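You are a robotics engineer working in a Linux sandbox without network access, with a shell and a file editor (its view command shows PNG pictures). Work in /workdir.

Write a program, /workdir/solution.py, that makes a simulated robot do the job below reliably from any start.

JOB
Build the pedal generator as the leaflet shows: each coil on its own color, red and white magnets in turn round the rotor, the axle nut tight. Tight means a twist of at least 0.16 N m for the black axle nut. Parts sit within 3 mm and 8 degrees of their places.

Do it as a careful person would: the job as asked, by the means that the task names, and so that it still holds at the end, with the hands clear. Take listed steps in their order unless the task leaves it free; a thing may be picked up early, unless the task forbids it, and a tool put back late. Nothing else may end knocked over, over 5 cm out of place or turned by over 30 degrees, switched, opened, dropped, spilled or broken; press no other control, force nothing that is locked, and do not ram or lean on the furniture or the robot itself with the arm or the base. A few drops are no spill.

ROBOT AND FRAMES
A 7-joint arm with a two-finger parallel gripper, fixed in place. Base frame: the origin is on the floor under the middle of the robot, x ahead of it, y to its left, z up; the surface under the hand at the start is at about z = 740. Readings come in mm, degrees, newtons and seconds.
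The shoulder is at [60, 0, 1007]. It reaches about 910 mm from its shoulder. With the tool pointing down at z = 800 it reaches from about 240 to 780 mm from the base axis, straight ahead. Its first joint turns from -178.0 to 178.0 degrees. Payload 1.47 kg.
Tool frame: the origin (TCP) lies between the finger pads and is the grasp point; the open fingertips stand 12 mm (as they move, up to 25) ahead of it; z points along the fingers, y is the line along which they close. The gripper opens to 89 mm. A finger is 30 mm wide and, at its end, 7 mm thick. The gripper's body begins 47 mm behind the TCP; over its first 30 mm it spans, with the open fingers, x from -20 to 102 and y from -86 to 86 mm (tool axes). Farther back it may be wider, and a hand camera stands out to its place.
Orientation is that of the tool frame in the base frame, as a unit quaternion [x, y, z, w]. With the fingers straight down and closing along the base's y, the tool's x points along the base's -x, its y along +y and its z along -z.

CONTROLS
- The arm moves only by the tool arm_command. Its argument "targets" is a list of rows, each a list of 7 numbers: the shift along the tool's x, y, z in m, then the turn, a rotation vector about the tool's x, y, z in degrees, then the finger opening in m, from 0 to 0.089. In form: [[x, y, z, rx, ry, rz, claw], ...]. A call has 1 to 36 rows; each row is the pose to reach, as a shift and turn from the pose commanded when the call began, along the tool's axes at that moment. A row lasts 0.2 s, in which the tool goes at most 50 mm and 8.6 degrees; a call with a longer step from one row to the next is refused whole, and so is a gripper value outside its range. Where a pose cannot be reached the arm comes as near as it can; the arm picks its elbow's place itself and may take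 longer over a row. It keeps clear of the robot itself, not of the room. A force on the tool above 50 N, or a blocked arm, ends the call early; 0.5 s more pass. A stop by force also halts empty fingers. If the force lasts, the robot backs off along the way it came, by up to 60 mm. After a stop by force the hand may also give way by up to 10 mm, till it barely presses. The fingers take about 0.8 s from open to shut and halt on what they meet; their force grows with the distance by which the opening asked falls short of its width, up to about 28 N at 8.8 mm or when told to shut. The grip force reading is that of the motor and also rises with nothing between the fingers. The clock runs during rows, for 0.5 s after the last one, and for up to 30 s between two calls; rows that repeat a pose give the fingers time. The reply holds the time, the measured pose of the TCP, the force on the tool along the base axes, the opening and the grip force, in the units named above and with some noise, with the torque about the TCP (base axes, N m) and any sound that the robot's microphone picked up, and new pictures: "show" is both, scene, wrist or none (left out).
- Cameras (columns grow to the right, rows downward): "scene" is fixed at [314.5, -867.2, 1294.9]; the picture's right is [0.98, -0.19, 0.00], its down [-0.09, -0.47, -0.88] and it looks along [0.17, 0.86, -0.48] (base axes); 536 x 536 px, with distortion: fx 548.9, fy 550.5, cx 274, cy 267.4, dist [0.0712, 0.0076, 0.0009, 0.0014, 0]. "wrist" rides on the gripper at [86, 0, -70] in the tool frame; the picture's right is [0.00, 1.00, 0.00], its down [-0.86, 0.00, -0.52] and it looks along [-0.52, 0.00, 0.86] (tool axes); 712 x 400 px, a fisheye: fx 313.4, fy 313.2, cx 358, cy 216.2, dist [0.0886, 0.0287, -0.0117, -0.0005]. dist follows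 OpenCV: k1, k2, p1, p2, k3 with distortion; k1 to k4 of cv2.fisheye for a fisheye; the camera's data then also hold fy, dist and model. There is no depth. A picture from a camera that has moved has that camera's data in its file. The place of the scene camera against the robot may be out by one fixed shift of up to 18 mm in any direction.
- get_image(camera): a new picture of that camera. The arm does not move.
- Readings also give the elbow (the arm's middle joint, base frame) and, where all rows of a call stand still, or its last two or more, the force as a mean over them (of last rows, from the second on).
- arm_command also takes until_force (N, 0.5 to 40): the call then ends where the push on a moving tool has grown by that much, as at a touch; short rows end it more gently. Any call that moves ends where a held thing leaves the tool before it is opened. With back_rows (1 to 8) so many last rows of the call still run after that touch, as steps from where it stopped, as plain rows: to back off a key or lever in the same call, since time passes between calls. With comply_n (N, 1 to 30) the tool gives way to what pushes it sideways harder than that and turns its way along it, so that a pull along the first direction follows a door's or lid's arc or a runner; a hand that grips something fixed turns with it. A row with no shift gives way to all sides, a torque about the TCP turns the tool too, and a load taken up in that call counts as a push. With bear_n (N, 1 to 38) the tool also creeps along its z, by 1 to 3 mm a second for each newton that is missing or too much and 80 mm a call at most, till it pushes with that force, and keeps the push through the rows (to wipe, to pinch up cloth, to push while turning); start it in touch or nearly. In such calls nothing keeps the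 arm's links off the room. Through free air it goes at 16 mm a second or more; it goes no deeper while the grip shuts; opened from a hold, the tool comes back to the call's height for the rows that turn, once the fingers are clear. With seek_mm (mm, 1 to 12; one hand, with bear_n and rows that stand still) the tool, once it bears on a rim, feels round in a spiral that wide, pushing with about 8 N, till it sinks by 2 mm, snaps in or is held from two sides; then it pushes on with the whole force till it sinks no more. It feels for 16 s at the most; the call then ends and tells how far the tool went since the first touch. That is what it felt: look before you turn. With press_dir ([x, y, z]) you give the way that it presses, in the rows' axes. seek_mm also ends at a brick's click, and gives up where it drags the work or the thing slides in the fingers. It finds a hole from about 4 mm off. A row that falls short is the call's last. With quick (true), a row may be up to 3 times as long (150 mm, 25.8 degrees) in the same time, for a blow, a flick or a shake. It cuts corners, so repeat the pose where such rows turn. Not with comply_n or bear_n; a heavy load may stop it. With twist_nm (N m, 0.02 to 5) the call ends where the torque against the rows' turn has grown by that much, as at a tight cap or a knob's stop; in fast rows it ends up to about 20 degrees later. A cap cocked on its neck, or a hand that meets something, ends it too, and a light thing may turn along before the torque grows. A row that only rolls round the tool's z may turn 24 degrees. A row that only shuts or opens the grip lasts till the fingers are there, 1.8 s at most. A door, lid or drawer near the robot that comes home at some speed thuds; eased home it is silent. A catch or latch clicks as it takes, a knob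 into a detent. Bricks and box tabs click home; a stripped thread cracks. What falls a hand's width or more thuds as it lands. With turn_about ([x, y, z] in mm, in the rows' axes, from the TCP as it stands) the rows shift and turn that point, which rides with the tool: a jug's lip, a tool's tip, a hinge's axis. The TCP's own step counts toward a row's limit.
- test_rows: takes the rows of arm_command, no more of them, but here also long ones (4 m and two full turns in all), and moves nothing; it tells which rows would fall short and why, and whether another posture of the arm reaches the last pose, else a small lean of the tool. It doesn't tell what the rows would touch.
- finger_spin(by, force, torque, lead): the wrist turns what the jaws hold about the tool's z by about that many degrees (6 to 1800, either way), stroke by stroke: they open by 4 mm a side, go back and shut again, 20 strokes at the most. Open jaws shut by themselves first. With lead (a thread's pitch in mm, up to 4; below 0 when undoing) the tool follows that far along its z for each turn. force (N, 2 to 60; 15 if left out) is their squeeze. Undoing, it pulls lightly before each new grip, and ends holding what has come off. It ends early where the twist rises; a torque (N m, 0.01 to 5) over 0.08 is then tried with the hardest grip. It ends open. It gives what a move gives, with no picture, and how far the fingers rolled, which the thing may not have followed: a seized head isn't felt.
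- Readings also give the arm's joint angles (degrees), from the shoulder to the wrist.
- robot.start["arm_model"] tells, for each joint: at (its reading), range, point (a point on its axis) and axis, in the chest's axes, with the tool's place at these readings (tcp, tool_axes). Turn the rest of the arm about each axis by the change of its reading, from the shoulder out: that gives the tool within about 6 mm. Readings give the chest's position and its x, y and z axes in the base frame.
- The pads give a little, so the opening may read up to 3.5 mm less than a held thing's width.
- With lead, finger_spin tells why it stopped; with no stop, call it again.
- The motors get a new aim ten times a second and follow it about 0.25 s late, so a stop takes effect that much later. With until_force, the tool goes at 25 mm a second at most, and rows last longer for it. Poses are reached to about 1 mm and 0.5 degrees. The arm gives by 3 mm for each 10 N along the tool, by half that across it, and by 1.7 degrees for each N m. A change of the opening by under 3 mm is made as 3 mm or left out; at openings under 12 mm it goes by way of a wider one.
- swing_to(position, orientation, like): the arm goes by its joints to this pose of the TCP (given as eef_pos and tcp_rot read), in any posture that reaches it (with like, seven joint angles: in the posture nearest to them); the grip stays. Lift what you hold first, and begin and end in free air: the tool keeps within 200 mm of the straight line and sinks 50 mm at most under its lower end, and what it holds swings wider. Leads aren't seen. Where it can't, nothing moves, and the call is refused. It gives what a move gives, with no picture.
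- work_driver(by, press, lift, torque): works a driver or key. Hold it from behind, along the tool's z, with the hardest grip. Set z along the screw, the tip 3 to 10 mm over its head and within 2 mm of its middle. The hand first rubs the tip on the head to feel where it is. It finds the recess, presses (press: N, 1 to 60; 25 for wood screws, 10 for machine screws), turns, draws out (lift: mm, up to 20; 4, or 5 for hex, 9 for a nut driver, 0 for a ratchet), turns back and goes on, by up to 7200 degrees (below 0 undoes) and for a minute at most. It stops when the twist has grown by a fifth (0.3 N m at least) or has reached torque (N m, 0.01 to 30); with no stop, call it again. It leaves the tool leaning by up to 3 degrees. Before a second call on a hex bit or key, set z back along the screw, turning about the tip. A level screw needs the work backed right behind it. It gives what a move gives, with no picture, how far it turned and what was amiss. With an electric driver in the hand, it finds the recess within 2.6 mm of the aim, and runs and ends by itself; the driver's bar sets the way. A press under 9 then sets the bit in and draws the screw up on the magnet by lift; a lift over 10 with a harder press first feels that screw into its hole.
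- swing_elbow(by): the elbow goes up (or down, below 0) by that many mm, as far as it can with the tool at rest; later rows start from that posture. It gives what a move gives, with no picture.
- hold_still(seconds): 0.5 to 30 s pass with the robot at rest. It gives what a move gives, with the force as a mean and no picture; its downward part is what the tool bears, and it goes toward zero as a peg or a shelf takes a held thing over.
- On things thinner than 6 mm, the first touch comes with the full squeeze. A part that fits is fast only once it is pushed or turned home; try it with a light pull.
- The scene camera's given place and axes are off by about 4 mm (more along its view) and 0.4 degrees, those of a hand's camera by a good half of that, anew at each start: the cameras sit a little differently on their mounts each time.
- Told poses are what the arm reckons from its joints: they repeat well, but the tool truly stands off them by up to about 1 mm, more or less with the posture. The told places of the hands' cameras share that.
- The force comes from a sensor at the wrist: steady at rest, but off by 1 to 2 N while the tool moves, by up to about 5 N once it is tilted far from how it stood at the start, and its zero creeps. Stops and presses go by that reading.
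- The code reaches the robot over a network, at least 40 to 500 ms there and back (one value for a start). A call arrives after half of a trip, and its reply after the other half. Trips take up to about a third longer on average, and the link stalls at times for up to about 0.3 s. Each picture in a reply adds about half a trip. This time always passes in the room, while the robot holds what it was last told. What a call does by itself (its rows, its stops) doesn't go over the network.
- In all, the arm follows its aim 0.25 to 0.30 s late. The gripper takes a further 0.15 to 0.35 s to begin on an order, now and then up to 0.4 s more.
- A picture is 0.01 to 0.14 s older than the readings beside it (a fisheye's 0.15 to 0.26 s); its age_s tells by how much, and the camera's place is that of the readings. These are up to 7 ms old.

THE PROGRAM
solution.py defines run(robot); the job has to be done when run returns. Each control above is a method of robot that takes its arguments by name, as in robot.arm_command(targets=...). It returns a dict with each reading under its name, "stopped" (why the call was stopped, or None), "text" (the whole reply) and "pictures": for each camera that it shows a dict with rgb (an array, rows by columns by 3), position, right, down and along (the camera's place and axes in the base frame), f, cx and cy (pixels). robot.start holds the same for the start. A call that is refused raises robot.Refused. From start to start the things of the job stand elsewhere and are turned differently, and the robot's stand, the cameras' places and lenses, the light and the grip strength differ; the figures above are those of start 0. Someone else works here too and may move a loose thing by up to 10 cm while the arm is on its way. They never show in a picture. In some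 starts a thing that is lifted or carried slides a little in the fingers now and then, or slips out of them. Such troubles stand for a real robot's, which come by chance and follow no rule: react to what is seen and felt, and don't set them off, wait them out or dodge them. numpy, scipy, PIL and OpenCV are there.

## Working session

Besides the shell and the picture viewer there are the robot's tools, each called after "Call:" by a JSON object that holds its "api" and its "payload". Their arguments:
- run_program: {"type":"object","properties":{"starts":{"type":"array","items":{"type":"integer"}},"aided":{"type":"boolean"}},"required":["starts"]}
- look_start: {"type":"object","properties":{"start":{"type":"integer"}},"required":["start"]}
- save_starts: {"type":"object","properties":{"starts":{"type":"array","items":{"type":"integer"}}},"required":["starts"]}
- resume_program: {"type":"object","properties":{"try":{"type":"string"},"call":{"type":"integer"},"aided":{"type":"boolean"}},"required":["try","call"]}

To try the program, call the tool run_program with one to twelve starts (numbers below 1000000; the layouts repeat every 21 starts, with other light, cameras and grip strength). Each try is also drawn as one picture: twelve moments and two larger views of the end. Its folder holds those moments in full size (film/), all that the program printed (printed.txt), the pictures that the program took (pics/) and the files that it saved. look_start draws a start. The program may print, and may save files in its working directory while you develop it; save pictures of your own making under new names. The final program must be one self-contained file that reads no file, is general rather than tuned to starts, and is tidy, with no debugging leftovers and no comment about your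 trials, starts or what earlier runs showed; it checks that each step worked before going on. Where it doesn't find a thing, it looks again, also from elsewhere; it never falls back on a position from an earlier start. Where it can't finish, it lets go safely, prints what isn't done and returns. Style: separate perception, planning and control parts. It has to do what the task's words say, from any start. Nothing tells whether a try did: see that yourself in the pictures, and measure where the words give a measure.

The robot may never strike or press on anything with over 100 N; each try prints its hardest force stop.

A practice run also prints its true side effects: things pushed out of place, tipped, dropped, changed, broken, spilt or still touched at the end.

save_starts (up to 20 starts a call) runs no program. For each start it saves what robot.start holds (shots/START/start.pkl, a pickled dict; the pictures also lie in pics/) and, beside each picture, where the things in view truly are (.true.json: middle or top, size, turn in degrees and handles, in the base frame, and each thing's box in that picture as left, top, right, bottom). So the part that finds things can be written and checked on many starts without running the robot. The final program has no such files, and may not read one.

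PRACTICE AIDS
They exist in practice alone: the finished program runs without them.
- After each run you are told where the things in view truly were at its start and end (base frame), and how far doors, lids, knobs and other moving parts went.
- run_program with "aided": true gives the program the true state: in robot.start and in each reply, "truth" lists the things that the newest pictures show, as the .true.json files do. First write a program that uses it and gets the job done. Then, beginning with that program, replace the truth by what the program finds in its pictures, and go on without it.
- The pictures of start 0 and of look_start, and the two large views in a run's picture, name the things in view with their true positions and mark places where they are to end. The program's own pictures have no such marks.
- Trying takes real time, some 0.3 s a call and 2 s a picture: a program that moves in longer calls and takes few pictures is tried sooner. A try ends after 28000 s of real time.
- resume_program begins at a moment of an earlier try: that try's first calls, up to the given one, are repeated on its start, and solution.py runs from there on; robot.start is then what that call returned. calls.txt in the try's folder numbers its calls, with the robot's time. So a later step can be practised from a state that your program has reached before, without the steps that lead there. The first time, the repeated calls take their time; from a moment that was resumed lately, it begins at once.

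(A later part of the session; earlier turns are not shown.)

View /workdir/dev/sheet.png

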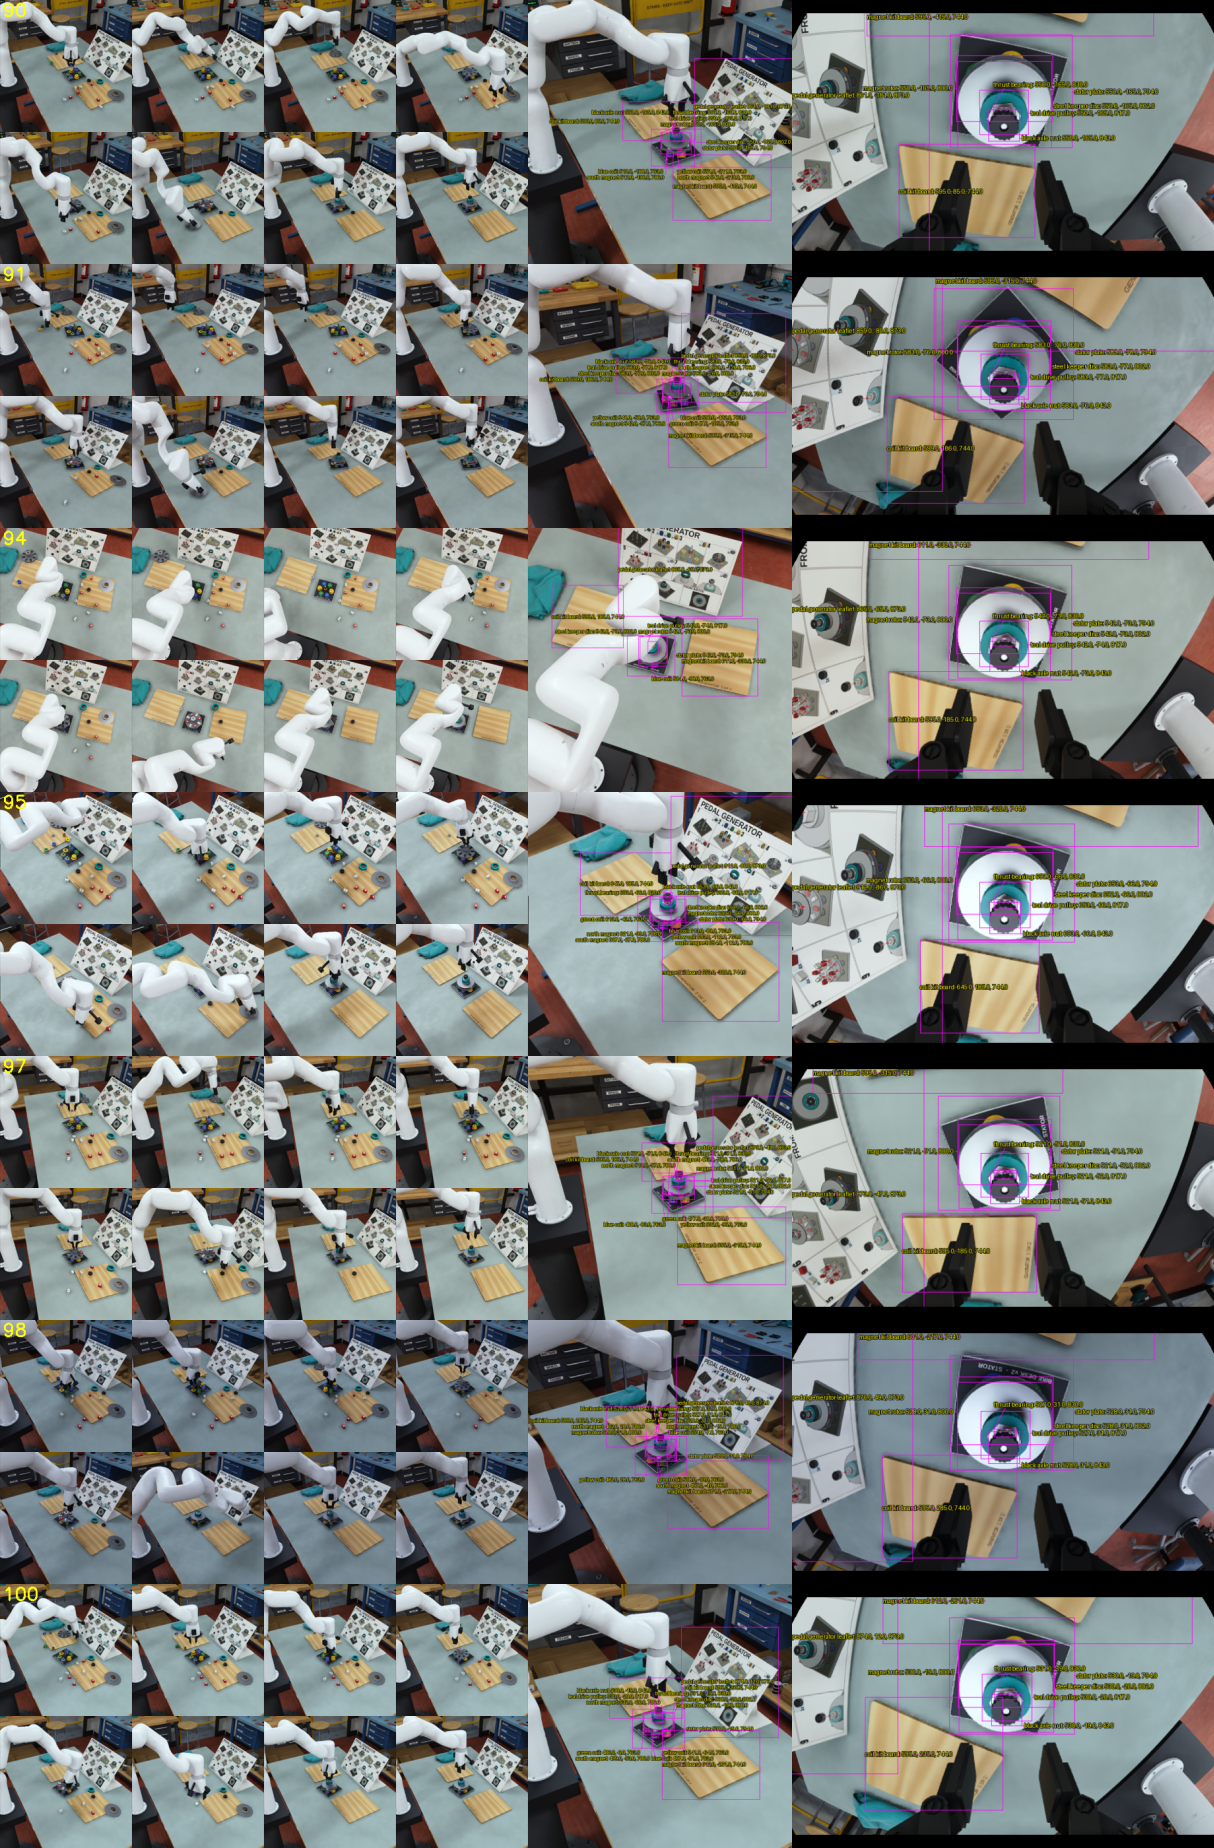

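View /workdir/dev/three.png

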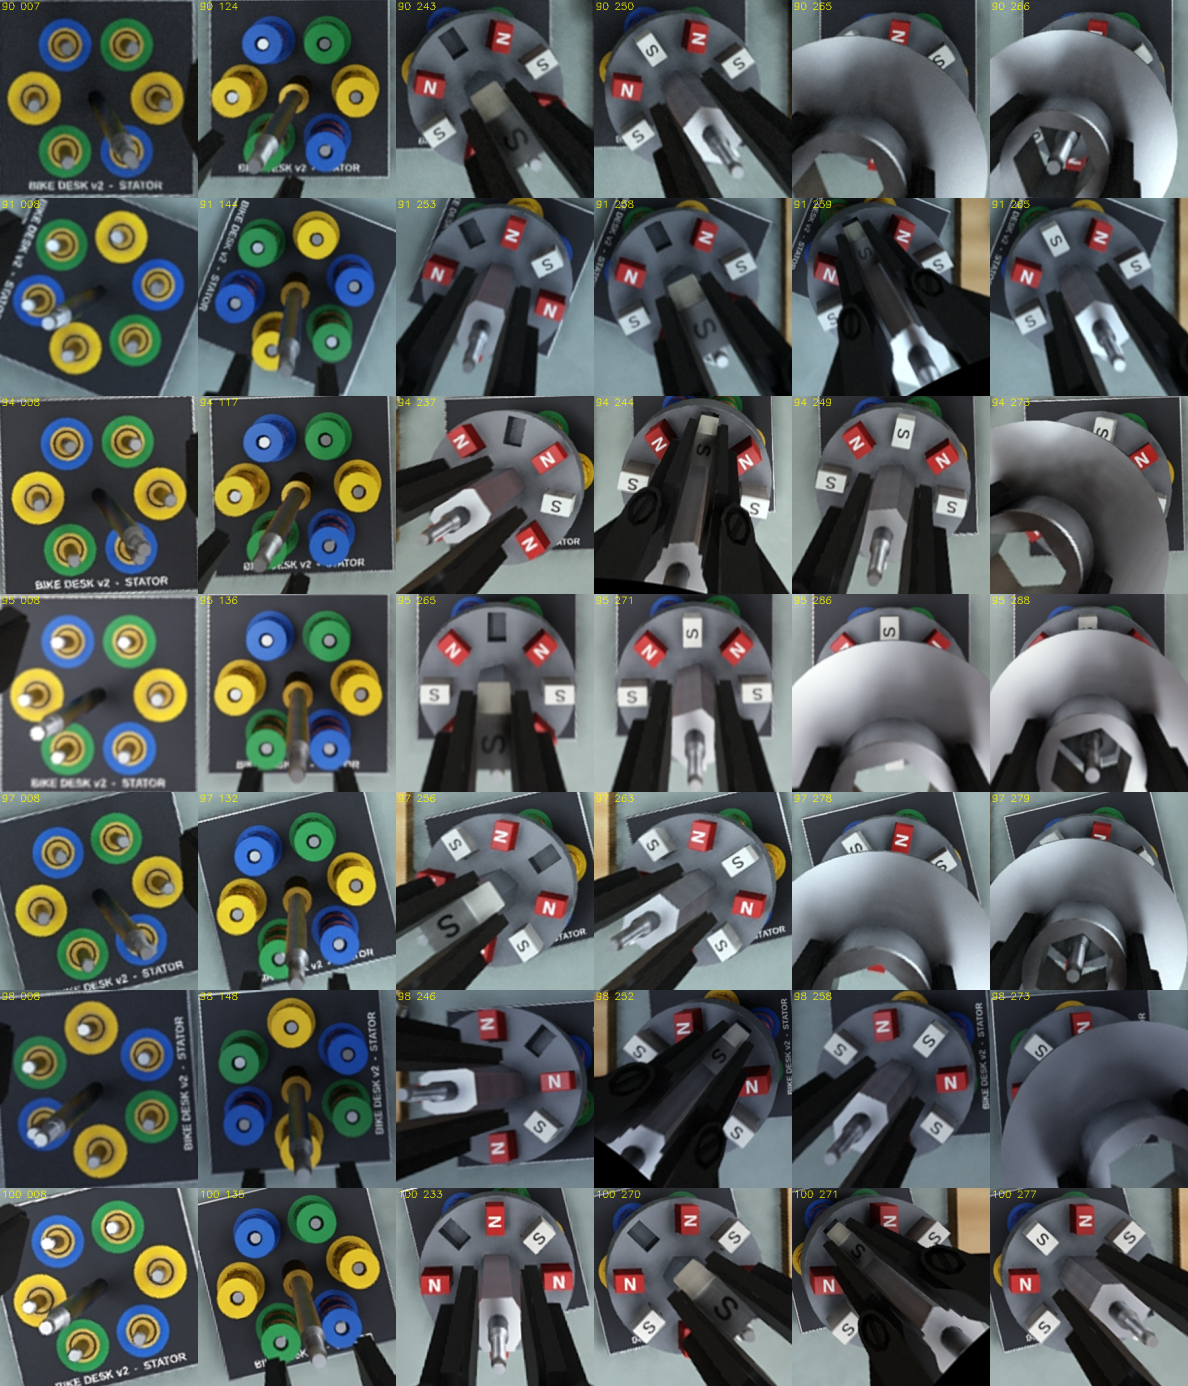

